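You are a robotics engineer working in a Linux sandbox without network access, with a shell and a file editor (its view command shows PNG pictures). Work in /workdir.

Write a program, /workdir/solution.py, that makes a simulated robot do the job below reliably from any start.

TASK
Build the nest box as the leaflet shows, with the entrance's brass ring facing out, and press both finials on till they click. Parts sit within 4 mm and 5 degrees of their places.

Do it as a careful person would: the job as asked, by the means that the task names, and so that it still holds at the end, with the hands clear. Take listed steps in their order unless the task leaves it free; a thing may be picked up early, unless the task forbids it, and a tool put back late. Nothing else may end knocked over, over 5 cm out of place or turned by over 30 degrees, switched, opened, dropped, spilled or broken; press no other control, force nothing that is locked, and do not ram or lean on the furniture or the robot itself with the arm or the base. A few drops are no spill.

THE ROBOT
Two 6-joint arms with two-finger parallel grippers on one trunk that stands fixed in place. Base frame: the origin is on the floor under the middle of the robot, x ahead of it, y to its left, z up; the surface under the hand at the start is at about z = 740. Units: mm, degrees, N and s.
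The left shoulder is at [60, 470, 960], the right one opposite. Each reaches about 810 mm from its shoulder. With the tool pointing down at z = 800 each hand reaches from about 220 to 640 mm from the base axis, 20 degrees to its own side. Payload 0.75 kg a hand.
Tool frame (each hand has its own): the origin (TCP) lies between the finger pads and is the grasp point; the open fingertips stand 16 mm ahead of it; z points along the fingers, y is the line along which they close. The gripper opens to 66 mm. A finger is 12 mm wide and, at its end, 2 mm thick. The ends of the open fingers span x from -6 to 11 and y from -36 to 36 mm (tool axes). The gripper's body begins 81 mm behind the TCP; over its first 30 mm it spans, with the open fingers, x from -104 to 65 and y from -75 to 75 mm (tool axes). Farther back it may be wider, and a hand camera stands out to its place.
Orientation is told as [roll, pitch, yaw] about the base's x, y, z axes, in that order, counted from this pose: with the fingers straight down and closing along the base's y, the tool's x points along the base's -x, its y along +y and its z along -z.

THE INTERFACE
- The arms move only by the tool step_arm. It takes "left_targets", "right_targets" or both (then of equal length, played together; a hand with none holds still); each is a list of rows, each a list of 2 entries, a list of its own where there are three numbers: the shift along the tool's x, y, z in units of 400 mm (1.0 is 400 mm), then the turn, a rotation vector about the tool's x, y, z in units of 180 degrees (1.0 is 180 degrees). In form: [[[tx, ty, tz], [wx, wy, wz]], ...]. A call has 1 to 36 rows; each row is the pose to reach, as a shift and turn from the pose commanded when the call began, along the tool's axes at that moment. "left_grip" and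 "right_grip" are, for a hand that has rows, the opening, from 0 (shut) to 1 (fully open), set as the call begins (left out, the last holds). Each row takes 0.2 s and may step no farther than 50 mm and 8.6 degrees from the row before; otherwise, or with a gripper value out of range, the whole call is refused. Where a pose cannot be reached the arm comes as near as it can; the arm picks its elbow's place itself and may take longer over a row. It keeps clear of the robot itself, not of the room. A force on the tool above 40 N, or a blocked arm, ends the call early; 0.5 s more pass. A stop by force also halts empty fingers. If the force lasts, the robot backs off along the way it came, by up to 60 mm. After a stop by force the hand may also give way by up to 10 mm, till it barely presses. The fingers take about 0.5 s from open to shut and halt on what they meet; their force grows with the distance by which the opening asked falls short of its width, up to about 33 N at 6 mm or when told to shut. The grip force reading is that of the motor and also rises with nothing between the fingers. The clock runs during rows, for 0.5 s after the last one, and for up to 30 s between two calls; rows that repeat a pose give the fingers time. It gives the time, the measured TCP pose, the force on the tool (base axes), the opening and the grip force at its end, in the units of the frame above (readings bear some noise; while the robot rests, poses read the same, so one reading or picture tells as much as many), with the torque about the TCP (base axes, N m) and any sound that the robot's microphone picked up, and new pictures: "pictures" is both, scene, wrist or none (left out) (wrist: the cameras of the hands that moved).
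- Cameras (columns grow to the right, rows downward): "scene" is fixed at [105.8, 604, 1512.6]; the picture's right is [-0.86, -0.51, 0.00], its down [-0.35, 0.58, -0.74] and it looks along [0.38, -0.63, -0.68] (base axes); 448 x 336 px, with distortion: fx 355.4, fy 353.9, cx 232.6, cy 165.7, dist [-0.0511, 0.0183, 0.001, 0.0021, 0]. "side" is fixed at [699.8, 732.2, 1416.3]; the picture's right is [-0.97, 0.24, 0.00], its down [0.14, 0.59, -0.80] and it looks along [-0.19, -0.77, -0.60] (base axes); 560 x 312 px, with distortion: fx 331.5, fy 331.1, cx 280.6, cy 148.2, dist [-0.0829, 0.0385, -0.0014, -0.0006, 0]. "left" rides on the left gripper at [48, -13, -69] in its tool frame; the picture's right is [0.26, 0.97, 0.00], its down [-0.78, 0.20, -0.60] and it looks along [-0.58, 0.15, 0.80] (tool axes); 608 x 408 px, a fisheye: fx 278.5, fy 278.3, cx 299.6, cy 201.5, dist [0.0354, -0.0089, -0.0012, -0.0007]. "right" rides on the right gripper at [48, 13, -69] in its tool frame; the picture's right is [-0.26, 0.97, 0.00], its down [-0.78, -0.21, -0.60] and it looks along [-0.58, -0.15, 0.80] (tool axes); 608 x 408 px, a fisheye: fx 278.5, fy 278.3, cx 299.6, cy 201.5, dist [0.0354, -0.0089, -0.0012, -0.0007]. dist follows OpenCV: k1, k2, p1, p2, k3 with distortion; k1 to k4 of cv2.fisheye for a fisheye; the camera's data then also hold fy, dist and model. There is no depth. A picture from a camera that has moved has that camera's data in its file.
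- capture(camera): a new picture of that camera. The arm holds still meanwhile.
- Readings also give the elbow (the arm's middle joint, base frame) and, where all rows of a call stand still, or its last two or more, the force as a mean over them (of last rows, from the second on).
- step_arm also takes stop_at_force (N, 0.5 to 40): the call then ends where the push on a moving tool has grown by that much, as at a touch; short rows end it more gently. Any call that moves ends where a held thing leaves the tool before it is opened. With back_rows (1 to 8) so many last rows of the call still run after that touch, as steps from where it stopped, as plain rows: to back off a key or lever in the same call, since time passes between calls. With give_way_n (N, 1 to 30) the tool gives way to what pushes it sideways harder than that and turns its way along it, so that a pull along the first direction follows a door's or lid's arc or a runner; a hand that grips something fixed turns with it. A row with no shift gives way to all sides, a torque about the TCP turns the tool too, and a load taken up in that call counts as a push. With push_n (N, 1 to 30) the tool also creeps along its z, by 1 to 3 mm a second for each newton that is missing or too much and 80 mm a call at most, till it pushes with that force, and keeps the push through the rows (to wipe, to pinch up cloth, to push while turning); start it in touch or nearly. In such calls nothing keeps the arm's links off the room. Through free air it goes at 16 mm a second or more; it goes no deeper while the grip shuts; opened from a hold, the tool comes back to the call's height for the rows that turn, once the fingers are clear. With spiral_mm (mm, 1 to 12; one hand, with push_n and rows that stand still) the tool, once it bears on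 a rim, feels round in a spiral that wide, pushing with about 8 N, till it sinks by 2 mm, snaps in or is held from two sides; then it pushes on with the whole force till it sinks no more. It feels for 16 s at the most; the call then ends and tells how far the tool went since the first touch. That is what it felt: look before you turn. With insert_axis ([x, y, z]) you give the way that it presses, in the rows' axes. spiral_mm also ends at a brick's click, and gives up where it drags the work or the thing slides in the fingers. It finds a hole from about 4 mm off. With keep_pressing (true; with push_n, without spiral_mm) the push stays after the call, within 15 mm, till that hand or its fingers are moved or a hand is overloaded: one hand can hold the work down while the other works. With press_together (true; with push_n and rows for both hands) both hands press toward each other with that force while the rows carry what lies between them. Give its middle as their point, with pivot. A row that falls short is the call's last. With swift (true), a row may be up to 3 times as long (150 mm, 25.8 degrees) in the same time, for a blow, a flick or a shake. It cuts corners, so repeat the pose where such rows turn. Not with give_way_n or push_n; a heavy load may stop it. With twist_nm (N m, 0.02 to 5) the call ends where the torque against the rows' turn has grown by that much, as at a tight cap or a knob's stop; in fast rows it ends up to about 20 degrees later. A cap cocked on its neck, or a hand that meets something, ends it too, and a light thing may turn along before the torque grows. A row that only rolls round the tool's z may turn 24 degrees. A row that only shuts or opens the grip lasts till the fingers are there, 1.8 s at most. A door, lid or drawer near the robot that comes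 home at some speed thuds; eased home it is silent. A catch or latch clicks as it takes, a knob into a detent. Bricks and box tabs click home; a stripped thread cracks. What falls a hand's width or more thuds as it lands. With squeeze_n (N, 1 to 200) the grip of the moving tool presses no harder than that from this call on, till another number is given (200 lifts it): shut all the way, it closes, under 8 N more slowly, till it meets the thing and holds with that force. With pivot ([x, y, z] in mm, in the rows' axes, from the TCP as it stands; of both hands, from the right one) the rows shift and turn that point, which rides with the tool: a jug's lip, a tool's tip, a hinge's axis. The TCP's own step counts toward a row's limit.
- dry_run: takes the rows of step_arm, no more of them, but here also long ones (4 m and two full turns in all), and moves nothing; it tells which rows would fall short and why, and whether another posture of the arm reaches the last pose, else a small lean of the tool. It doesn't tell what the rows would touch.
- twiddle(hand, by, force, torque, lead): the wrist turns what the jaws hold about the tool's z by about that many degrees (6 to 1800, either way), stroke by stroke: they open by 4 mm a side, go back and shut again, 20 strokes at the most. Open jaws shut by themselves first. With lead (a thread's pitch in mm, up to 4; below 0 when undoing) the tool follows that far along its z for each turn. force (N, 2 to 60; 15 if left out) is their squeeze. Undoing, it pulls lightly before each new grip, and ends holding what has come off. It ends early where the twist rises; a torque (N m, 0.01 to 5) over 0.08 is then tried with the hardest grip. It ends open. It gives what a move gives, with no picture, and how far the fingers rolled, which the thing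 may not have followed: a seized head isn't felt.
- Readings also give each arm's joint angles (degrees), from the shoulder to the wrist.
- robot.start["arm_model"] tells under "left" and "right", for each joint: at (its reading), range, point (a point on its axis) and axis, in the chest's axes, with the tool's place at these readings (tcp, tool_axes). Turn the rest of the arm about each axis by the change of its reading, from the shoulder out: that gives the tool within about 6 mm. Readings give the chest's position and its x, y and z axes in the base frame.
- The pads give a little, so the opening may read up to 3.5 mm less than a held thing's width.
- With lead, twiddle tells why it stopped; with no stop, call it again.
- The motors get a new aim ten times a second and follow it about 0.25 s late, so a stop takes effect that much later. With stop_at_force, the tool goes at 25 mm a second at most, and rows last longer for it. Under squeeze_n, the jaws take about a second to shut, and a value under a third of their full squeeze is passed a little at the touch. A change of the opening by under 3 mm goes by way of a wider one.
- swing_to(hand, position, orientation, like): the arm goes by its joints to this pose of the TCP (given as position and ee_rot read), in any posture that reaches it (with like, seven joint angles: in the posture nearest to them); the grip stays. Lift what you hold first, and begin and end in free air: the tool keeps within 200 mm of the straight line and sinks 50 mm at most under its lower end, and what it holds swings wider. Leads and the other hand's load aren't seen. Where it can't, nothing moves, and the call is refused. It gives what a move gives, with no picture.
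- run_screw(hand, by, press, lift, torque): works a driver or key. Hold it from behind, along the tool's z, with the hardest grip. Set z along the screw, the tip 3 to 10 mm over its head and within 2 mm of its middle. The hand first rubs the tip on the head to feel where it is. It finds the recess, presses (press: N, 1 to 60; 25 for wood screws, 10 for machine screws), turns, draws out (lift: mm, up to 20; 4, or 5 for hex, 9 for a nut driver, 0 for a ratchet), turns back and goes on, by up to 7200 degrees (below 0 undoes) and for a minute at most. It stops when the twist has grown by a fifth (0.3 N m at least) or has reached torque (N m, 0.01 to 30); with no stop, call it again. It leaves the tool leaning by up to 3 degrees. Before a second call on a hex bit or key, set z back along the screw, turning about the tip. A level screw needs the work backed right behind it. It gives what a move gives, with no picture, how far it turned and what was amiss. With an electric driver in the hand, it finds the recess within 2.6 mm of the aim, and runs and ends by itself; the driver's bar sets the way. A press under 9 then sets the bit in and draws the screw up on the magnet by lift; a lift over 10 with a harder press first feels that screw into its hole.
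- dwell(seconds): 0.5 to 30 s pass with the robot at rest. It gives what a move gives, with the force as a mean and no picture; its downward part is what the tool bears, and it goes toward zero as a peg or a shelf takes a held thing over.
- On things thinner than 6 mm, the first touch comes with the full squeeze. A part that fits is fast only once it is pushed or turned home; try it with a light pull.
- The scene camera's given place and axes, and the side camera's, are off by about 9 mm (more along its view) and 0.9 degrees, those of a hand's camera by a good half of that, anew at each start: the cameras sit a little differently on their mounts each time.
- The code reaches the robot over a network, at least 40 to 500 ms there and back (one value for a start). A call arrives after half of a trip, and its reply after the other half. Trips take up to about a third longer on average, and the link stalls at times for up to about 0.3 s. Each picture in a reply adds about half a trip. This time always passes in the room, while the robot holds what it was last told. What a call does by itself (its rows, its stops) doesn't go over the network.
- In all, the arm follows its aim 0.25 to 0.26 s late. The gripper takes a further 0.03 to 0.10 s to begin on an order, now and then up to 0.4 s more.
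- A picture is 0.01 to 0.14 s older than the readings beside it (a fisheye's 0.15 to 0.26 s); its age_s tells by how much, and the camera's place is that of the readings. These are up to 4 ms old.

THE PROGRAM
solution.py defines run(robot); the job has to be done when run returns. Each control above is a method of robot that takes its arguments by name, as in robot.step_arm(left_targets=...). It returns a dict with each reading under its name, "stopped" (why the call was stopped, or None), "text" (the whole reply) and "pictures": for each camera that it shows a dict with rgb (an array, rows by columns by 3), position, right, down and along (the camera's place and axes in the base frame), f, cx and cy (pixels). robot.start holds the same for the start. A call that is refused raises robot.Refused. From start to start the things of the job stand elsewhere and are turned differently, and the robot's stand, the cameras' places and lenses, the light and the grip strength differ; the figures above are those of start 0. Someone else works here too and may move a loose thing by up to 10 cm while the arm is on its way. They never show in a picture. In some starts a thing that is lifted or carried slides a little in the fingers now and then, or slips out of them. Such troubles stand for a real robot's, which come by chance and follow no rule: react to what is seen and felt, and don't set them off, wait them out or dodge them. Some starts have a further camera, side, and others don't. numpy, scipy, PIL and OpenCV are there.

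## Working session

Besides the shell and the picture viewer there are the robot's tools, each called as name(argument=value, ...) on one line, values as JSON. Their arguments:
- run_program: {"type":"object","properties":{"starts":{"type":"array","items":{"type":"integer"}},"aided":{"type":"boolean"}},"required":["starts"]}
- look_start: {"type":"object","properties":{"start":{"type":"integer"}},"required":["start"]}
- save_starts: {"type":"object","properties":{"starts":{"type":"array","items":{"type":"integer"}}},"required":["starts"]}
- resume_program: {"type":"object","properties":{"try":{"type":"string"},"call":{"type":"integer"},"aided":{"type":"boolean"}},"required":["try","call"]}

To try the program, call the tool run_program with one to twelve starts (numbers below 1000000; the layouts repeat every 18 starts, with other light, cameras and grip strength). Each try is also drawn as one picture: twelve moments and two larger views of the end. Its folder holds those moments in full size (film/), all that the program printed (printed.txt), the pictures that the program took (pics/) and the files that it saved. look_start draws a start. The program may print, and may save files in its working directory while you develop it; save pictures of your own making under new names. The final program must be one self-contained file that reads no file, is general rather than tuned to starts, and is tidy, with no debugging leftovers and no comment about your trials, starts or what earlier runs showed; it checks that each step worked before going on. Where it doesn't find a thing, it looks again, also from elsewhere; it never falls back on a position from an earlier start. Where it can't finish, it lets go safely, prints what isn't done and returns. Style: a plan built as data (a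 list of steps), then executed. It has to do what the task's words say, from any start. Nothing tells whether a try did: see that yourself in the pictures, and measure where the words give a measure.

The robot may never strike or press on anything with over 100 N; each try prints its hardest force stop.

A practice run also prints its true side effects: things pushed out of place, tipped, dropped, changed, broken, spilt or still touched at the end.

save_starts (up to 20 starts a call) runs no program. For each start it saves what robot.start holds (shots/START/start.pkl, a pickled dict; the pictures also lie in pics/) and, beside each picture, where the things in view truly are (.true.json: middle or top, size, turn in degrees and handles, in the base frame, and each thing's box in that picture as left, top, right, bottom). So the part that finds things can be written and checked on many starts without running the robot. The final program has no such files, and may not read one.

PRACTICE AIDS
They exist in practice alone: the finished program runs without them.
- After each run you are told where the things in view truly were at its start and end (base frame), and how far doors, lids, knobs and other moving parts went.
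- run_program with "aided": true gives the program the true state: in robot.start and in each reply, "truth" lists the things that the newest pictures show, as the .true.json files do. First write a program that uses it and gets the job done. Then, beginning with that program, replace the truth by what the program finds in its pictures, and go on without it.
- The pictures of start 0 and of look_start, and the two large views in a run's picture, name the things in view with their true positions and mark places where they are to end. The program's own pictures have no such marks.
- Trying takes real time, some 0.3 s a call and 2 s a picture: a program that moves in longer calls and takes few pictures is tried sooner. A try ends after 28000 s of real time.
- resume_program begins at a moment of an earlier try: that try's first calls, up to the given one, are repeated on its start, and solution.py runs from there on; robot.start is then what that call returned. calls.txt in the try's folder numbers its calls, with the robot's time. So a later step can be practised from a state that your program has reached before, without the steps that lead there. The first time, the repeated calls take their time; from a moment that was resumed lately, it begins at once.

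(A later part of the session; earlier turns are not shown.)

```bash
cd /workdir; cat src/a_head.py src/b_shape.py src/c_kin.py
```

```text
"""Builds the nest box. Lengths are in mm, angles in degrees, poses are 4 x 4 matrices."""
import collections
import contextlib
import itertools
import math

import cv2
import numpy as np
from scipy.spatial import ConvexHull, cKDTree

TABLE, OPEN = 740.0, 66.0
DOWN = np.diag([-1.0, 1.0, -1.0])
UP = np.array([0.0, 0.0, 1.0])


class Trouble(Exception):
    """A step did not work out."""


class Hopeless(Trouble):
    """A step did not work out, and another try would not help."""


# ---------------------------------------------------------------- geometry

def norm(v):
    return np.linalg.norm(v, axis=-1)


def unit(v):
    v = np.asarray(v, float)
    return v / (norm(v)[..., None] + 1e-12)


def turn(vector):
    return cv2.Rodrigues(np.radians(np.asarray(vector, float)))[0]


def turn_of(R):
    return np.degrees(cv2.Rodrigues(np.ascontiguousarray(R[:3, :3]))[0].ravel())


def rx(angle):
    c, s = math.cos(math.radians(angle)), math.sin(math.radians(angle))
    return np.array([[1, 0, 0], [0, c, -s], [0, s, c]])


def ry(angle):
    c, s = math.cos(math.radians(angle)), math.sin(math.radians(angle))
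    return np.array([[c, 0, s], [0, 1, 0], [-s, 0, c]])


def rz(angle):
    c, s = math.cos(math.radians(angle)), math.sin(math.radians(angle))
    return np.array([[c, -s, 0], [s, c, 0], [0, 0, 1]])


def pose(place=(0, 0, 0), R=None):
    T = np.eye(4)
    T[:3, 3] = place
    if R is not None:
        T[:3, :3] = R
    return T


def inv(T):
    return pose(-T[:3, :3].T @ T[:3, 3], T[:3, :3].T)


def apply(T, points):
    return np.asarray(points, float) @ T[:3, :3].T + T[:3, 3]


def shifted(T, by):
    return pose(by) @ T


def nudge(twist):
    return pose(twist[:3], turn(twist[3:]))


def twist_of(T):
    return np.concatenate([T[:3, 3], turn_of(T)])


def adjoint(T):
    """Takes a small twist from the frame T to the frame that T is given in."""
    A = np.zeros((6, 6))
    A[:3, :3] = A[3:, 3:] = T[:3, :3]
    A[:3, 3:] = np.radians(np.cross(T[:3, 3], T[:3, :3].T).T)
    return A


def blend(A, B, part):
    return pose(A[:3, 3] + part * (B[:3, 3] - A[:3, 3]), A[:3, :3] @ turn(part * turn_of(inv(A) @ B)))


def yaw_of(T):
    return math.degrees(math.atan2(T[1, 0], T[0, 0]))


def tilt_of(T):
    return math.degrees(math.acos(min(1.0, T[2, 2])))


def circle(centre, axis, radius, count):
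    axis = unit(axis)
    u = unit(np.cross(axis, [1, 0, 0] if abs(axis[0]) < 0.9 else [0, 1, 0]))
    angle = np.arange(count)[:, None] * 2 * math.pi / count
    return np.asarray(centre, float) + radius * (np.cos(angle) * u + np.sin(angle) * np.cross(axis, u))


# ---------------------------------------------------------------- shapes

class Shape:
    """Convex solids, which hide and collide, with the sharp edges and turned profiles that a camera sees."""

    def __init__(self):
        self.hulls, self.lines, self.turned = [], [], []

    def solid(self, corners):
        self.hulls.append(np.asarray(corners, float))
        return self

    def path(self, points, closed=True):
        points = np.asarray(points, float)
        self.lines += list(zip(points, np.roll(points, -1, 0)))[:None if closed else -1]
        return self

    def prism(self, outline, low, high, axes=(0, 1, 2), solid=True, edges=True, upright=None):
        ends = np.zeros((2, len(outline), 3))
        ends[:, :, list(axes[:2])] = outline
        ends[:, :, axes[2]] = [[low], [high]]
        if solid:
            self.solid(np.vstack(ends))
        if edges:
            self.path(ends[0]).path(ends[1])
            self.lines += [(ends[0, i], ends[1, i]) for i in upright or range(len(outline))]
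        return self

    def box(self, low, high, **how):
        outline = [(low[0], low[1]), (high[0], low[1]), (high[0], high[1]), (low[0], high[1])]
        return self.prism(outline, low[2], high[2], **how)

    def ring(self, centre, axis, radius, count=12):
        return self.path(circle(centre, axis, radius / math.cos(math.pi / count / 1.2), count))

    def lathe(self, origin, axis, profile, rims=()):
        origin, axis = np.asarray(origin, float), unit(axis)
        for (r0, h0), (r1, h1) in zip(profile, profile[1:]):
            if h1 != h0:
                self.turned.append((origin + axis * h0, origin + axis * h1, r0, r1))
                self.solid(np.vstack([circle(origin + axis * h, axis, r, 8) for r, h in ((r0, h0), (r1, h1))]))
        for i in rims:
            self.ring(origin + axis * profile[i][1], axis, profile[i][0])
        return self

    def join(self, other, T):
        self.hulls += [apply(T, corners) for corners in other.hulls]
        self.lines += list(apply(T, other.lines))
        return self

    def finish(self, spacing=9.0):
        planes, skin = [], []
        for corners in self.hulls:
            hull = ConvexHull(corners)
            planes.append(hull.equations[np.unique(hull.equations.round(4), axis=0, return_index=True)[1]])
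            for i, j in zip(*np.nonzero(hull.neighbors > np.arange(len(hull.neighbors))[:, None])):
                if hull.equations[i, :3] @ hull.equations[hull.neighbors[i, j], :3] < 0.99:
                    a, b = corners[np.delete(hull.simplices[i], j)]
                    skin.append(np.linspace(a, b, 2 + int(norm(b - a) / spacing)))
        skin = np.vstack(skin)
        self.skin = skin[np.unique((skin / 3).round(), axis=0, return_index=True)[1]]
        self.planes = np.vstack(planes)
        self.first = np.cumsum([0] + [len(p) for p in planes])[:-1]
        self.corners = np.vstack(self.hulls)
        self.low, self.high = self.corners.min(0), self.corners.max(0)
        self.middle, self.radius = (self.low + self.high) / 2, norm(self.high - self.low) / 2
        self.lines = np.array(self.lines).reshape(-1, 2, 3)
        return self

    def edges(self, eye):
        """The sharp edges, and the outlines of the turned pieces as seen from eye."""
        lines = [self.lines]
        for a, b, r0, r1 in self.turned:
            axis = unit(b - a)
            up = (eye - a) @ axis
            out = eye - a - up * axis
            cos = (r0 + (r1 - r0) / norm(b - a) * up) / (norm(out) + 1e-9)
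            for sign in (-1, 1):
                n = unit(out) * cos + sign * np.cross(axis, unit(out)) * math.sqrt(max(0.0, 1 - cos * cos))
                lines.append([[a + r0 * n, b + r1 * n]] if abs(cos) < 0.98 else [[a, a]])
        return np.vstack(lines)

    def outline(self, eye, step):
        """Points on the edges, step radians apart, with their tangents and the number of their edge."""
        lines = self.edges(eye)
        span = lines[:, 1] - lines[:, 0]
        length = norm(span)
        count = np.maximum(1, np.round(length / (step * norm(lines.mean(1) - eye)))).astype(int) * (length > 0.1)
        edge = np.repeat(np.arange(len(lines)), count)
        part = (np.arange(len(edge)) - (np.cumsum(count) - count)[edge] + 0.5) / count[edge]
        return lines[edge, 0] + span[edge] * part[:, None], unit(span[edge]), edge

    def hides(self, eye, points, margin=-0.25):
        """Which of the points lie behind this shape."""
        ray = points - eye
        ray[np.abs(ray) < 1e-9] = 1e-9
        a, b = (self.low - 1 - abs(margin) - eye) / ray, (self.high + 1 + abs(margin) - eye) / ray
        near = np.minimum(a, b).max(1).clip(0) < np.maximum(a, b).min(1).clip(None, 1)
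        if near.any():
            rate = ray[near] @ self.planes[:, :3].T
            rate[np.abs(rate) < 1e-9] = 1e-9
            t = (margin - self.planes[:, :3] @ eye - self.planes[:, 3]) / rate
            enter = np.maximum.reduceat(np.where(rate < 0, t, 0.0), self.first, axis=1)
            leave = np.minimum.reduceat(np.where(rate > 0, t, 1.0), self.first, axis=1)
            near[near] = (enter.clip(0) < leave.clip(None, 1)).any(1)
        return near

    def gap(self, points, within=30.0):
        """About how far the nearest of the points lies outside this shape, up to within."""
        outside = np.maximum(self.low - points, points - self.high).max(1)
        near = outside < within
        if not near.any():
            return within
        heights = np.maximum.reduceat(points[near] @ self.planes[:, :3].T + self.planes[:, 3], self.first, axis=1)
        return min(within, np.maximum(heights.min(1), outside[near]).min())


def cut_corners(half_x, low, high, cut):
    return [(cut - half_x, low), (half_x - cut, low), (half_x, low + cut), (half_x, high - cut),
            (half_x - cut, high), (cut - half_x, high), (-half_x, high - cut), (-half_x, low + cut)]


PITCH = 56.0
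CORNERS = [(PITCH, PITCH), (-PITCH, PITCH), (-PITCH, -PITCH), (PITCH, -PITCH)]


def floor_shape():
    shape = Shape().prism(cut_corners(80, -80, 80, 4), 0, 18)
    for x, y in CORNERS:
        shape.path([(x + u, y + v, 18) for u, v in ((8, 8), (8, -8), (-8, -8), (-8, 8))])
    return shape


def post_shape():
    """The origin is at the shoulder; the grooves face +x and +y."""
    w, d = 4.3, 8.0
    outline = [(-14, -14), (14, -14), (14, -w), (d, -w), (d, w), (14, w),
               (14, 14), (w, 14), (w, d), (-w, d), (-w, 14), (-14, 14)]
    shape = Shape().prism(outline, 0, 140, solid=False, upright=[0, 1, 2, 5, 6, 7, 10, 11])
    for high in ((d, d), (14, -w), (-w, 14)):
        shape.box((-14, -14, 0), (*high, 140), edges=False)
    shape.box((w, w, 0), (14, 14, 140), edges=False).box((-7.7, -7.7, -16), (7.7, 7.7, 0), edges=False)
    for x, y in itertools.product((-7.7, 7.7), repeat=2):
        shape.path([(x, y, 0), (x, y, -14)], False)
    return shape.lathe((0, 0, 140), UP, [(3.9, 0), (3.9, 9.5), (2.2, 12)], rims=[0])


def wall_shape(entrance):
    """The brass ring is on the -y face."""
    shape = Shape().prism(cut_corners(47.5, 0, 139, 1.5), -4, 4, axes=(0, 2, 1), upright=[1, 2, 3, 4, 5, 6, 7, 0])
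    if entrance:
        shape.ring((0, -4.3, 102), (0, 1, 0), 25.3, 24)
        for y in (-4, 4):
            shape.ring((0, y, 102), (0, 1, 0), 13.5, 16).ring((0, y, 60), (0, 1, 0), 3.9)
    return shape


def gable_shape():
    shape = Shape().prism([(-70, 0), (70, 0), (70, 16), (15, 71), (-15, 71), (-70, 16)], -12, 12, axes=(0, 2, 1))
    shape.lathe((0, 0, 71), UP, [(3.85, 0), (3.85, 29), (2.6, 32)], rims=[0])
    for side in (1, -1):
        shape.lathe((side * 53.9, 0, 32.1), (side, 0, 1), [(3.8, 0), (3.8, 12), (2, 15)], rims=[0])
    return shape


ROOF_HOLE = 55.0


def roof_shape():
    shape = Shape().box((-88, -5, 0), (88, 5, 110))
    for x, y in itertools.product((-PITCH, PITCH), (-5, 5)):
        shape.ring((x, y, ROOF_HOLE), (0, 1, 0), 4)
    return shape


def ridge_shape():
    outline = [(-13.5, 0), (13.5, 0), (23, 9.2), (23, 12.8), (14, 22), (-14, 22), (-23, 12.8), (-23, 9.2)]
    shape = Shape().prism(outline, -88, 88, axes=(1, 2, 0))
    return shape.ring((-PITCH, 0, 22), UP, 3.9).ring((PITCH, 0, 22), UP, 3.9)


def finger_shape(side):
    """A finger whose tip lies at y = 0."""
    def mirrored(points):
        return np.array(points, float) * [1, side, 1]
    tip = [(8, 0.2, 15.5), (-2, 0.2, 15.5), (8, 1.9, 15.5), (-2, 1.9, 15.5)]
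    shape = Shape().solid(mirrored(tip + [(-27.1, 7.1, -55), (19.2, 6, -40), (19.2, 25.8, -40), (-24, 20, -55),
                                          (15, 7, -55), (15, 27, -55)]))
    shape.solid(mirrored(np.vstack([circle((19.9, y, -49.4), (0, 1, 0), 8, 8) for y in (6, 27)])))
    shape.solid(mirrored(list(itertools.product((-20, 22), (8, 30), (-82, -55)))))
    return shape.path(mirrored([(-19.6, 5.0, -34), tip[1], tip[0]]), False).path(
        mirrored([tip[2], (16.7, 20.4, -27.5)]), False)


def palm_shape():
    shape = Shape().box((-32, -62, -135), (32, 62, -81), edges=False)
    shape.box((-104, -30, -140), (-30, 30, -81), edges=False).box((30, -32, -105), (65, 32, -72), edges=False)
    return shape.box((-35, -35, -235), (35, 35, -135), edges=False)


SHAPES = {name: shape.finish() for name, shape in {
    'floor': floor_shape(), 'post': post_shape(), 'wall': wall_shape(False), 'entrance': wall_shape(True),
    'gable': gable_shape(), 'roof': roof_shape(), 'ridge': ridge_shape(),
    'finial': Shape().lathe((0, 0, 0), UP, [(10.6, 0), (10.6, 11.5), (6, 13.7), (11.7, 20.7), (9.9, 27.9), (0.5, 33)],
                            rims=[0, 1, 3, 4]),
    'perch': Shape().lathe((0, 0, 0), (-1, 0, 0), [(2.4, -16), (3.6, -14), (3.6, 0), (6.6, 0), (6.6, 30), (4.5, 34)],
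                           rims=[0, 3, 5]),
    'post rack': Shape().box((-125, -25, 0), (125, 25, 20)),
    'wall rack': Shape().box((-55, -96, 0), (55, 96, 28)),
    'roof rack': Shape().box((-60, -47, 0), (60, 47, 28)),
    'leaflet': Shape().prism([(-80, 0), (120, 0), (80, 270), (72, 270)], -220, 220, axes=(0, 2, 1), edges=False),
    'finger+': finger_shape(1), 'finger-': finger_shape(-1), 'palm': palm_shape(),
    'link': Shape().box((-28, -28, -20), (28, 28, 310), edges=False),
}.items()}


# ---------------------------------------------------------------- the arms' geometry

UPPER, BEND, FORE, HAND = math.hypot(300, 60), math.degrees(math.atan2(60, 300)), 300.0, 199.8
LOWEST = np.array([-170.0, -95.0, 36.0, -165.0, 16.0, -168.0])
HIGHEST = np.array([170.0, 67.0, 170.0, 165.0, 121.0, 168.0])
LEVER = np.array([9.0, 9.0, 7.0, 3.0, 3.5, 1.5])
ARM_DOUBT = np.array([3, 3, 2, 0.3, 0.3, 0.3] + [1.5, 1.2, 1.2, 2, 2, 2] + [0.25] * 3 + [4, 4, 4, 0.3, 0.3, 0.3]
                     + [0.45, 0.45, 0.45, 0.1, 0.1, 0.1])
BASE, ZERO, SAG, MOUNT, WOBBLE = slice(0, 6), slice(6, 12), slice(12, 15), slice(15, 21), slice(21, 27)


class Arm:
    """Joint angles are those of the motors; error holds what parts the true hand and its camera from them."""

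    def __init__(self, name, start, first):
        self.name, self.side = name, -1.0 if name == 'left' else 1.0
        self.shoulder = np.array([60.0, -470.0 * self.side, 960.0])
        self.slot = slice(first, first + len(ARM_DOUBT))
        self.error = np.zeros(len(ARM_DOUBT))
        self.lens = inv(self.read_pose(start)) @ camera_pose(start['pictures'][name])
        self.read(start)
        self.held = self.grip = None
        self.command, self.heading = self.q.copy(), np.zeros(6)
        self.table_tone = np.log([115.0, 118.0, 108.0])

    def read_pose(self, reply):
        roll, pitch, yaw = reply[self.name + '_ee_rot']
        return pose(reply[self.name + '_position'], rz(yaw) @ ry(pitch) @ rx(roll) @ DOWN)

    def read(self, reply):
        read = np.array(reply[self.name + '_joint angles'])[[0, 1, 3, 4, 5, 6]]
        q = self.solve_plain(self.read_pose(reply))
        self.q = q if (np.abs(q - read) < 1.5).all() else read
        self.width = reply[self.name + '_gripper_width']
        self.force = np.array(reply.get(self.name + '_mean force', reply[self.name + '_force']))

    def chain(self, q):
        """The joints' places and axes, and the tool's pose, for a flawless arm."""
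        A = rz(self.side * q[0])
        elbow = self.shoulder + A @ ry(q[1] + BEND)[:, 2] * UPPER
        B = A @ ry(q[1] + q[2])
        wrist = elbow + B[:, 2] * FORE
        C = B @ rz(self.side * q[3]) @ ry(q[4])
        places = np.array([self.shoulder, self.shoulder, elbow, wrist, wrist, wrist])
        axes = np.array([self.side * UP, A[:, 1], A[:, 1], self.side * B[:, 2], C[:, 1], self.side * C[:, 2]])
        return places, axes, pose(wrist + C[:, 2] * HAND, C @ rz(self.side * q[5]))

    def solve_plain(self, T):
        """The joint angles of a flawless arm for one pose or many; not a number where out of reach."""
        w = T[..., :3, 3] - HAND * T[..., :3, 2] - self.shoulder
        d = norm(w)
        d = np.where((d > 50) & (d < UPPER + FORE - 0.5), d, np.nan)
        heading, lean = np.arctan2(w[..., 1], w[..., 0]), np.arccos(w[..., 2] / d)
        upper = lean - np.arccos((UPPER ** 2 + d * d - FORE ** 2) / (2 * UPPER * d)) - math.radians(BEND)
        fore = lean + np.arccos((FORE ** 2 + d * d - UPPER ** 2) / (2 * FORE * d))
        c, s, cf, sf = (f(angle)[..., None] for angle in (heading, fore) for f in (np.cos, np.sin))
        out, y = c * T[..., 0, :3] + s * T[..., 1, :3], c * T[..., 1, :3] - s * T[..., 0, :3]
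        x, z = cf * out - sf * T[..., 2, :3], sf * out + cf * T[..., 2, :3]
        q = [self.side * heading, upper, fore - upper, self.side * np.arctan2(y[..., 2], x[..., 2]),
             np.arccos(z[..., 2].clip(-1, 1)), self.side * np.arctan2(z[..., 1], -z[..., 0])]
        return np.degrees(np.stack(q, -1))

    @staticmethod
    def loads(q):
        """How much the arm's weight bends each of three joints."""
        q = np.radians(q)
        upper, fore = np.sin(q[..., 1] + math.radians(BEND)), np.sin(q[..., 1] + q[..., 2])
        hand = np.sin(q[..., 1] + q[..., 2] + q[..., 4])
        L = np.zeros(q.shape + (3,))
        L[..., 1, 0], L[..., 2, 1], L[..., 4, 2] = 0.8 * upper + 0.5 * fore + 0.1 * hand, fore + 0.2 * hand, hand
        return L

    def offsets(self, q):
        return self.error[ZERO] + self.loads(q) @ self.error[SAG]

    def stand(self):
        return pose(self.shoulder) @ nudge(self.error[BASE]) @ pose(-self.shoulder)

    def tool(self, q=None):
        q = self.q if q is None else q
        return self.stand() @ self.chain(q + self.offsets(q))[2] @ nudge(self.error[WOBBLE])

    def mount(self):
        return self.lens @ nudge(self.error[MOUNT])

    def camera(self, q=None):
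        return self.tool(q) @ self.mount()

    def solve_all(self, T):
        """The motor angles that truly bring the tool to each pose."""
        q = self.solve_plain(inv(self.stand()) @ T @ inv(nudge(self.error[WOBBLE])))
        return q - self.offsets(q)

    def solve(self, T, spare=0.0):
        q = self.solve_all(T)
        return q if ((q >= LOWEST + spare) & (q <= HIGHEST - spare)).all() else None

    def strain(self, T):
        """For each pose, a price that rises near the joints' limits and is endless past them."""
        q = self.solve_all(T)
        room = np.minimum(q - LOWEST, HIGHEST - q)
        price = (1 - room / [20, 10, 28, 25, 18, 25]).clip(0) ** 2 @ [10, 10, 10, 10, 6, 10] + np.abs(q[..., 3]) / 90
        return np.where((room > 2).all(-1), price, np.inf)

    def rates(self, q, about):
        """How a degree of each joint shifts the point about and turns the tool, in the base's axes."""
        places, axes, _ = self.chain(q + self.offsets(q))
        return np.vstack([np.radians(np.cross(axes, about - places)).T, axes.T])

    def sway(self, size):
        """How the tool's twist in the base frame follows from the state."""
        J = np.zeros((6, size))
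        own = J[:, self.slot]
        own[:, BASE], own[:, ZERO] = adjoint(pose(self.shoulder)), self.rates(self.q, np.zeros(3))
        own[:, SAG], own[:, WOBBLE] = own[:, ZERO] @ self.loads(self.q), adjoint(self.tool())
        return J

    def hand(self, T, width):
        return [(SHAPES['finger+'], T @ pose((0, width / 2, 0))), (SHAPES['finger-'], T @ pose((0, -width / 2, 0))),
                (SHAPES['palm'], T)]

    def links(self, q):
        places, axes, _ = self.chain(q + self.offsets(q))
        along = unit(np.diff(places[1:4], axis=0))
        return [(SHAPES['link'], pose(p, np.array([np.cross(axes[1], z), axes[1], z]).T))
                for p, z in zip(places[1:3], along)]

    def bulk(self, q, width):
        return self.hand(self.tool(q), width) + self.links(q)


def aim(place, heading, tilt=0.0, roll=0.0):
    """A tool pose whose fingers lean from straight down toward heading; roll 180 puts the camera on top."""
    return pose(place, rz(heading) @ ry(-tilt) @ DOWN @ rz(roll))
```

```bash
cd /workdir; cat src/d_world.py
```

```text
# ---------------------------------------------------------------- pictures

def camera_pose(picture):
    u, _, vt = np.linalg.svd(np.array([picture['right'], picture['down'], picture['along']], float).T)
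    return pose(picture['position'], u @ vt)


class Shot:
    """A picture from a hand's fisheye camera."""

    def __init__(self, picture):
        self.rgb, self.k = picture['rgb'], picture['dist']
        self.focal = np.array([picture['f'], picture['fy']])
        self.centre = np.array([picture['cx'], picture['cy']])
        self.size = np.array(self.rgb.shape[1::-1])
        self.image = cv2.GaussianBlur(self.rgb.astype(np.float32), (0, 0), 0.6)
        self.image = 16 * np.sqrt(self.image + 20)
        self.blurred = {}

    def project(self, points):
        k = self.k
        r = np.hypot(points[..., 0], points[..., 1]) + 1e-9
        t = np.arctan2(r, points[..., 2])
        s = np.minimum(t * t, 2.0)
        scale = t * (1 + s * (k[0] + s * (k[1] + s * (k[2] + s * k[3])))) / r
        return points[..., :2] * scale[..., None] * self.focal + self.centre

    def rays(self, pixels):
        k = self.k
        flat = (np.asarray(pixels, float) - self.centre) / self.focal
        t = d = norm(flat) + 1e-9
        for _ in range(6):
            s = t * t
            t = d / (1 + s * (k[0] + s * (k[1] + s * (k[2] + s * k[3]))))
        return np.concatenate([flat * (np.sin(t) / d)[..., None], np.cos(t)[..., None]], -1)

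    def inside(self, pixels):
        return ((pixels > 4) & (pixels < self.size - 5)).all(-1) & (norm(pixels - self.centre) < 292)

    @staticmethod
    def sample(image, pixels):
        return cv2.remap(image, pixels.astype(np.float32), None, cv2.INTER_LINEAR)

    def grain(self, blur):
        """The edges' directions as doubled angles, as long as the edge is clear."""
        if not self.blurred:
            gx, gy = cv2.Sobel(self.image, -1, 1, 0) / 8, cv2.Sobel(self.image, -1, 0, 1) / 8
            power = (gx * gx + gy * gy).sum(2) + 50
            self.blurred[0] = np.dstack([(gx * gx - gy * gy).sum(2) / power, 2 * (gx * gy).sum(2) / power])
        if blur not in self.blurred:
            self.blurred[blur] = cv2.GaussianBlur(self.blurred[0], (0, 0), blur)
        return self.blurred[blur]

    def crossings(self, pixels, normals, reach):
        """The offsets and strengths of the three clearest edges across each pixel."""
        steps = np.arange(-reach - 1, reach + 1.01, 0.5)
        line = pixels[:, None] + normals[:, None] * steps[:, None]
        along = (normals[:, ::-1] * [1.3, -1.3])[:, None]
        profile = sum(self.sample(self.image, line + k * along) for k in (-1, 0, 1)) / 3
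        slope = norm(profile[:, 2:] - profile[:, :-2])
        a, b, c = slope[:, :-2], slope[:, 1:-1], slope[:, 2:]
        strength = np.where((b > a) & (b >= c) & (b > 3), b, 0)
        offset = steps[2:-2] + 0.25 * (a - c) / np.minimum(a - 2 * b + c, -1e-6)
        best = np.argsort(-strength, 1)[:, :3]
        return np.take_along_axis(offset, best, 1), np.take_along_axis(strength, best, 1)


class Trace:
    """The visible edge points of one shape in one picture, and how they move with its twist in the camera's frame."""

    def __init__(self, shot, shape, T, screens, step):
        points, tangents, self.edge = shape.outline(inv(T)[:3, 3], step)
        points, tangents = apply(T, points), tangents @ T[:3, :3].T
        self.pixels = shot.project(points)
        along = shot.project(points + 0.1 * tangents) - self.pixels
        keep = shot.inside(self.pixels) & (norm(along) * norm(points) > 0.02 * shot.focal[0]) & (norm(points) > 35)
        for screen, back, margin in screens:
            if keep.any():
                keep[keep] = ~screen.hides(back[:3, 3], apply(back, points[keep]), margin)
        self.points, self.pixels, self.edge = points[keep], self.pixels[keep], self.edge[keep]
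        self.normals = unit(along[keep, ::-1] * [-1, 1])
        flow = np.stack([shot.project(self.points + d) - self.pixels for d in 0.01 * np.eye(3)], -1) / 0.01
        self.flow = np.concatenate([flow, np.radians(np.cross(self.points[:, None], flow))], -1)
        self.rate = np.einsum('ni,nij->nj', self.normals, self.flow)
        self.weight = 1 / (1 + np.bincount(self.edge)[self.edge] / 5.0) if keep.any() else np.zeros(0)

    def __len__(self):
        return len(self.edge)

    def spread(self, doubt):
        """By how many pixels the edges may be off, given the twist's covariance."""
        return math.sqrt(max(0.0, np.percentile(((self.rate @ doubt) * self.rate).sum(1), 85)))

    def match(self, moved, width):
        miss = self.offsets - moved[:, None]
        trust = self.strengths ** 2 / (self.strengths ** 2 + 50) / (1 + (miss / width) ** 2) ** 2
        rows, best = np.arange(len(miss)), trust.argmax(1)
        return self.offsets[rows, best], trust[rows, best] * self.weight


def root(covariance):
    values, vectors = np.linalg.eigh(covariance)
    return vectors * np.sqrt(values.clip(0))


def sweep(shot, traces, doubt, spread):
    """Searches the twist, drawn from the covariance doubt, that lays the traces on the picture's edges."""
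    pick = slice(None, None, 1 + sum(map(len, traces)) // 350)
    pixels, normals, flow = (np.concatenate([getattr(t, key) for t in traces])[pick]
                             for key in ('pixels', 'normals', 'flow'))
    doubled = np.stack([normals[:, 0] ** 2 - normals[:, 1] ** 2, 2 * normals[:, 0] * normals[:, 1]], -1)
    scale = root(doubt)
    flow = (flow.reshape(-1, 6) @ scale).T.astype(np.float32)
    random = np.random.default_rng(0)
    best, size = np.zeros((1, 6)), 1.3
    while True:
        blur = 4 if size * spread > 8 else 2 if size * spread > 2.5 else 1
        count = 700 if len(best) > 1 else int(min(4000, 500 + 200 * spread))
        tries = best[random.integers(len(best), size=count)] + size * random.normal(size=(count, 6))
        tries[:len(best)] = best
        places = (tries.astype(np.float32) @ flow).reshape(count, -1, 2) + pixels.astype(np.float32)
        seen = shot.sample(shot.grain(blur), places).reshape(count, -1) @ doubled.ravel().astype(np.float32)
        score = seen / len(pixels) * blur ** 0.7 - 0.004 * (tries ** 2).sum(1)
        best = tries[np.argsort(-score)[:12]]
        if size * spread < 0.8:
            return scale @ best[0]
        size *= 0.55


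# ---------------------------------------------------------------- what is where

ON_TABLE = np.array([1, 1, 0.02, 0.01, 0.01, 1])
SLIP, SLIDE = np.array([1.5, 0.15, 1.5, 0.8, 2.0, 0.8]), np.array([4.0, 0.1, 4.0, 1.2, 6.0, 1.2])
PLAY, POST_PLAY = [0.7, 0.7, 0.6, 0.4, 0.4, 0.5], [0.2, 0.2, 0.3, 0.7, 0.7, 0.6]
PAD = np.array([3.0, 0.0, 8.0])

# Of a body's edge points that should be seen, the share fit is; found and sought count them with short edges favoured.
Marks = collections.namedtuple('Marks', 'fit seen found sought')
UNSEEN = Marks(0.0, 0, 0.0, 0.0)
# How a body may have moved if less than enough of it is found: each guess is a shift and a doubt in the frame about.
Question = collections.namedtuple('Question', 'body enough about guesses')


def found_doubt(kind):
    return ON_TABLE * [2.5, 2.5, 1, 1, 1, 130 / SHAPES[kind].radius]


def level_frame(body):
    return inv(body.pose()) @ pose(body.middle())


def pad_frame(part):
    return inv(part.local) @ pose(PAD)


def shoved(body, sizes=(5, 14)):
    """Has the body been pushed along the table?"""
    return Question(body, 0.68, level_frame(body), [(0 * UP, ON_TABLE * [k, k, 1, 1, 1, k / 2.5]) for k in sizes])


def settled(body):
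    """Has the body come to rest a little off its place?"""
    return Question(body, 0.55, level_frame(body), [(0 * UP, np.array([2, 2, 5, 1, 1, 1]) * k) for k in (1, 2)])


def slid(part, enough=0.85):
    """Has the held part slid in the fingers, along them or by its weight?"""
    down = unit(-part.holder.tool()[2, :3] * [1, 0, 1])
    shifts = [far * UP for far in (-11, 0, 9, 18, 27)] + [far * down for far in (9, 18, 27) if down[2] < 0.93]
    return Question(part, enough, pad_frame(part), [(shift, SLIDE) for shift in shifts] + [(0 * UP, 2.2 * SLIDE)])


class Body:
    """A thing whose pose is given in its holder's frame: the room, an arm's tool or another body."""

    def __init__(self, kind, first):
        self.kind, self.shape, self.slot = kind, SHAPES[kind], slice(first, first + 6)
        self.holder, self.local = None, np.eye(4)
        self.marks, self.home, self.origin, self.lost = UNSEEN, None, None, False

    @property
    def fit(self):
        return self.marks.fit

    def pose(self):
        if self.holder is None:
            return self.local
        return (self.holder.tool() if isinstance(self.holder, Arm) else self.holder.pose()) @ self.local

    def middle(self):
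        return apply(self.pose(), self.shape.middle)

    def carrier(self):
        return self.holder.carrier() if isinstance(self.holder, Body) else self.holder

    def sway(self, size):
        J = np.zeros((6, size)) if self.holder is None else self.holder.sway(size)
        J[:, self.slot] = adjoint(self.pose())
        return J


class World:
    """A Kalman filter over the arms' errors and the bodies' poses, fed by edges in the hands' pictures."""

    def __init__(self, start):
        self.arms = [Arm(name, start, i * len(ARM_DOUBT)) for i, name in enumerate(('left', 'right'))]
        self.forget()

    def forget(self):
        self.cov = np.diag(np.tile(ARM_DOUBT, 2) ** 2)
        self.bodies, self.table = [], None
        for arm in self.arms:
            arm.error = np.zeros(len(ARM_DOUBT))

    def other(self, arm):
        return self.arms[arm is self.arms[0]]

    def of_kind(self, *kinds):
        return [body for body in self.bodies if body.kind in kinds]

    def add(self, kind, local, doubt, holder=None):
        body = Body(kind, len(self.cov))
        self.cov = np.pad(self.cov, (0, 6))
        self.bodies.append(body)
        self.put(body, local, doubt, holder)
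        return body

    def put(self, body, local, doubt, holder=None, about=None):
        body.local, body.holder = local, holder
        self.cov[body.slot], self.cov[:, body.slot] = 0, 0
        self.loosen(body, doubt, about)

    def lay(self, body, T):
        """Notes that the body rests on the table about at T."""
        self.put(body, T, np.zeros(6))
        self.loosen(body, found_doubt(body.kind), level_frame(body))

    def loosen(self, body, doubt, about=None):
        """Adds doubt, given in the frame about that rides with the body."""
        A = np.eye(6) if about is None else adjoint(about)
        self.cov[body.slot, body.slot] += A @ np.diag(np.square(doubt)) @ A.T

    def relabel(self, body, kind, yaw):
        body.kind, body.shape = kind, SHAPES[kind]
        self.reframe(body, pose(R=rz(yaw)))

    def reframe(self, body, T):
        """Counts the body's pose from its frame T on."""
        A = adjoint(inv(T))
        body.local = body.local @ T
        self.cov[body.slot] = A @ self.cov[body.slot]
        self.cov[:, body.slot] = self.cov[:, body.slot] @ A.T

    def hand_over(self, body, holder):
        """Gives the body a new holder and leaves it where it is."""
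        size, T = len(self.cov), body.pose()
        J = body.sway(size) - (0 if holder is None else holder.sway(size))
        F = np.eye(size)
        F[body.slot] = adjoint(inv(T)) @ J
        self.cov = F @ self.cov @ F.T
        body.holder, body.local = holder, np.eye(4)
        body.local = inv(body.pose()) @ T

    def read(self, reply):
        for arm in self.arms:
            before = arm.q
            arm.read(reply)
            keep = math.exp(-np.abs(arm.q - before).max() / 25 - 0.03)
            arm.error[WOBBLE] *= keep
            self.fade(np.r_[arm.slot][WOBBLE], keep, ARM_DOUBT[WOBBLE])

    def fade(self, rows, keep, doubt):
        self.cov[rows] *= keep
        self.cov[:, rows] *= keep
        self.cov[rows, rows] += (1 - keep ** 2) * np.square(doubt)

    def jostle(self, head, keep=0.5):
        """After a touch the body may have moved a little, and each part fitted to it lies anywhere in its play."""
        self.loosen(head, ON_TABLE * [0.6, 0.6, 0, 0, 0, 0.3])
        for body in self.family(head):
            if body.home is not None:
                body.local = blend(body.home, body.local, keep)
                self.fade(np.r_[body.slot], keep, POST_PLAY if body.kind == 'post' else PLAY)

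    def state(self):
        return [arm.error for arm in self.arms], [body.local for body in self.bodies]

    def set_state(self, state, change):
        for arm, error in zip(self.arms, state[0]):
            arm.error = error + change[arm.slot]
        for body, local in zip(self.bodies, state[1]):
            body.local = local @ nudge(change[body.slot])

    def link(self, arm, body):
        """How the body's twist in the arm's camera frame follows from the state; None stands for the room."""
        size = len(self.cov)
        J = (0 if body is None else body.sway(size)) - arm.sway(size)
        J = adjoint(inv(arm.camera())) @ J
        J[:, arm.slot][:, MOUNT] -= np.eye(6)
        return J

    def screens(self, arm, camera=None):
        """All that may hide something from the arm's camera."""
        other, C = self.other(arm), arm.camera() if camera is None else camera
        things = [(body.shape, body.pose(), -0.25) for body in self.bodies]
        things += [(shape, T, 1.0) for shape, T in arm.hand(C @ inv(arm.mount()), arm.width)[:2]]
        things += [(shape, T, 2.0) for shape, T in other.bulk(other.q, other.width)]
        return [(shape, inv(T) @ C, margin) for shape, T, margin in things]

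    def hidden(self, arm, points, camera=None):
        C = arm.camera() if camera is None else camera
        local = apply(inv(C), points)
        return np.any([shape.hides(back[:3, 3], apply(back, local), margin)
                       for shape, back, margin in self.screens(arm, C)], 0)

    def traces(self, arm, shot, bodies, step=0.014):
        back, screens, found = inv(arm.camera()), self.screens(arm), {}
        for body in bodies:
            if isinstance(body, Body):
                found[body] = Trace(shot, body.shape, back @ body.pose(), screens, step)
            else:
                shape, T = arm.hand(inv(arm.mount()), arm.width)[body]
                found[body] = Trace(shot, shape, T, [s for s in screens if s[2] < 0 or s[2] > 1], 2 * step)
        return {body: trace for body, trace in found.items() if len(trace) >= 8}

    def adjust(self, arm, shot, bodies, known, guess, widths):
        """Fits the state to the edges of these bodies (0 and 1 are the arm's fingers), starting from guess."""
        state, size = self.state(), len(self.cov)
        change, cov, traces = guess, self.cov, {}
        for width in widths:
            self.set_state(state, change)
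            traces = self.traces(arm, shot, bodies)
            if not traces:
                break
            links = {body: self.link(arm, body if isinstance(body, Body) else arm) for body in traces}
            discount_crowded(list(traces.values()), known)
            for trace in traces.values():
                trace.offsets, trace.strengths = shot.crossings(trace.pixels, trace.normals, max(3, int(3 * width)))
            start = change
            for _ in range(4):
                H, g = np.zeros((size, size)), np.zeros(size)
                for body, trace in traces.items():
                    A = links[body]
                    moved = trace.rate @ (A @ (change - start))
                    offset, trust = trace.match(moved, width)
                    weighted = trace.rate.T * trust / max(0.5, 0.5 * width) ** 2
                    H += A.T @ (weighted @ trace.rate) @ A
                    g += A.T @ (weighted @ offset)
                    near = ((np.abs(trace.offsets - moved[:, None]) < 1) & (trace.strengths > 4)).any(1)
                    trace.marks = Marks(np.average(near, weights=trace.clear), len(trace),
                                        near @ trace.weight, trace.weight.sum())
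                cov = np.linalg.solve(np.eye(size) + self.cov @ H, self.cov)
                change = cov @ (g + H @ start)
        self.set_state(state, np.zeros(size))
        return change, (cov + cov.T) / 2, traces

    def see(self, arm, shot, bodies=None, known=()):
        """Takes in a picture of these bodies, or of all, and gives each its marks."""
        state, change, cov = self.state(), np.zeros(len(self.cov)), self.cov
        bodies = bodies or [0, 1] + self.bodies
        traces = self.traces(arm, shot, bodies, 0.025)
        links = {body: self.link(arm, body if isinstance(body, Body) else arm) for body in traces}
        room = self.link(arm, None)
        fingers = [body for body in (0, 1) if body in traces]
        standing = [body for body in traces if body not in fingers and body.carrier() is None
                    and traces[body].spread((links[body] - room) @ cov @ (links[body] - room).T) < 4]
        things = [body for body in traces if body not in fingers]
        families = [[body for body in things if head in (body, body.holder)] for head in self.bodies]
        groups = [fingers, standing] + [family for family in families if len(family) > 1] + [[body] for body in things]
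        for group in filter(None, groups):
            A = links[max(group, key=lambda body: len(traces[body]))]
            doubt = A @ cov @ A.T
            spread = np.median([traces[body].spread(doubt) for body in group])
            if spread > 1.2:
                self.set_state(state, change)
                now = list(self.traces(arm, shot, group, 0.02).values())
                if now:
                    twist = sweep(shot, now, doubt, spread)
                    info = sum(t.rate.T @ t.rate / len(t) for t in now) * 8
                    gain = cov @ A.T @ np.linalg.solve(np.eye(6) + info @ doubt, info)
                    change = change + cov @ A.T @ np.linalg.solve(doubt + 1e-6 * np.eye(6), twist)
                    cov = cov - gain @ A @ cov
        self.set_state(state, np.zeros(len(cov)))
        change, cov, traces = self.adjust(arm, shot, list(traces), known, change, (2.0, 1.2, 0.8))
        good = [body for body, trace in traces.items() if trace.marks.fit >= 0.5]
        for body in set(bodies) - {0, 1}:
            body.marks = traces[body].marks if body in traces else UNSEEN
        if len(good) < len(traces):
            change, cov, _ = self.adjust(arm, shot, good, known, change, (1.2, 0.8))
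        if good:
            self.set_state(state, change)
            self.cov = cov
        return [traces[body] for body in good]

    def snapshot(self):
        return self.state(), self.cov.copy(), [body.marks for body in self.bodies]

    def restore(self, state, cov, marks):
        self.set_state(state, np.zeros(len(cov)))
        self.cov = cov.copy()
        for body, its in zip(self.bodies, marks):
            body.marks = its

    def family(self, head):
        return [body for body in self.bodies if head in (body, body.holder)]

    def clarity(self, head):
        """The marks of a body and all that sits on it, taken together."""
        marks = np.array([body.marks for body in self.family(head)])
        return Marks(marks[:, 0] @ marks[:, 1] / max(1, marks[:, 1].sum()), *marks[:, 1:].sum(0))

    def merit(self, body, prior):
        """How much more of the body's edges was found than chance gives, less a price for straying from the prior."""
        step, marks = twist_of(inv(prior[0][1][self.bodies.index(body)]) @ body.local), self.clarity(body)
        surprise = step @ np.linalg.solve(prior[1][body.slot, body.slot] + 1e-3 * np.eye(6), step)
        return marks.found - 0.3 * marks.sought - 0.5 * max(0.0, surprise - 5)

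    def suppose(self, snapshot, question, guess):
        self.restore(*snapshot)
        body, about = question.body, question.about
        body.local = body.local @ about @ pose(guess[0]) @ inv(about)
        self.loosen(body, guess[1], about)
        return self.snapshot()

    def weigh(self, arm, shot, *questions):
        """Takes in a picture. For each question, the guess that suits the picture best is kept, or none."""
        prior = self.snapshot()
        self.see(arm, shot)
        for question in questions:
            head, family = question.body, self.family(question.body)
            merit, marks, kept, after = self.merit(head, prior), self.clarity(head), None, self.snapshot()
            if merit > (question.enough - 0.3) * marks.sought or marks.seen < 15:
                continue
            self.restore(*prior)
            known = self.see(arm, shot, [0, 1] + [body for body in self.bodies if body not in family])
            rest = self.snapshot()
            self.see(arm, shot, family, known)
            merit = self.merit(head, rest)
            for guess in question.guesses:
                supposed = self.suppose(rest, question, guess)
                self.see(arm, shot, family, known)
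                worth = self.merit(head, supposed) - 3.5 - 0.03 * marks.sought
                if worth > merit and self.clarity(head).fit > 0.55:
                    merit, kept, after = worth, guess, self.snapshot()
            if kept:
                prior = self.suppose(prior, question, kept)
            self.restore(*after)


def discount_crowded(traces, known):
    """Edges that run side by side within a few pixels blur into each other and count for little, as do those that
    the known traces account for."""
    pixels, normals = (np.concatenate([getattr(t, key) for t in [*traces, *known]]) for key in ('pixels', 'normals'))
    edge = np.concatenate([t.edge + 1000 * k for k, t in enumerate([*traces, *known])])
    i, j = cKDTree(pixels).query_pairs(4.0, output_type='ndarray').T
    across = np.abs(((pixels[j] - pixels[i]) * normals[i]).sum(1))
    close = (edge[i] != edge[j]) & (np.abs((normals[i] * normals[j]).sum(1)) > 0.85) & (across < 3)
    close &= (across > 0.7) | (edge[j] >= 1000 * len(traces))
    clear = np.ones(len(edge))
    clear[i[close]] = clear[j[close]] = 0.1
    for trace, part in zip(traces, np.split(clear, np.cumsum([len(t) for t in traces]))):
        trace.clear, trace.weight = part, trace.weight * part
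```

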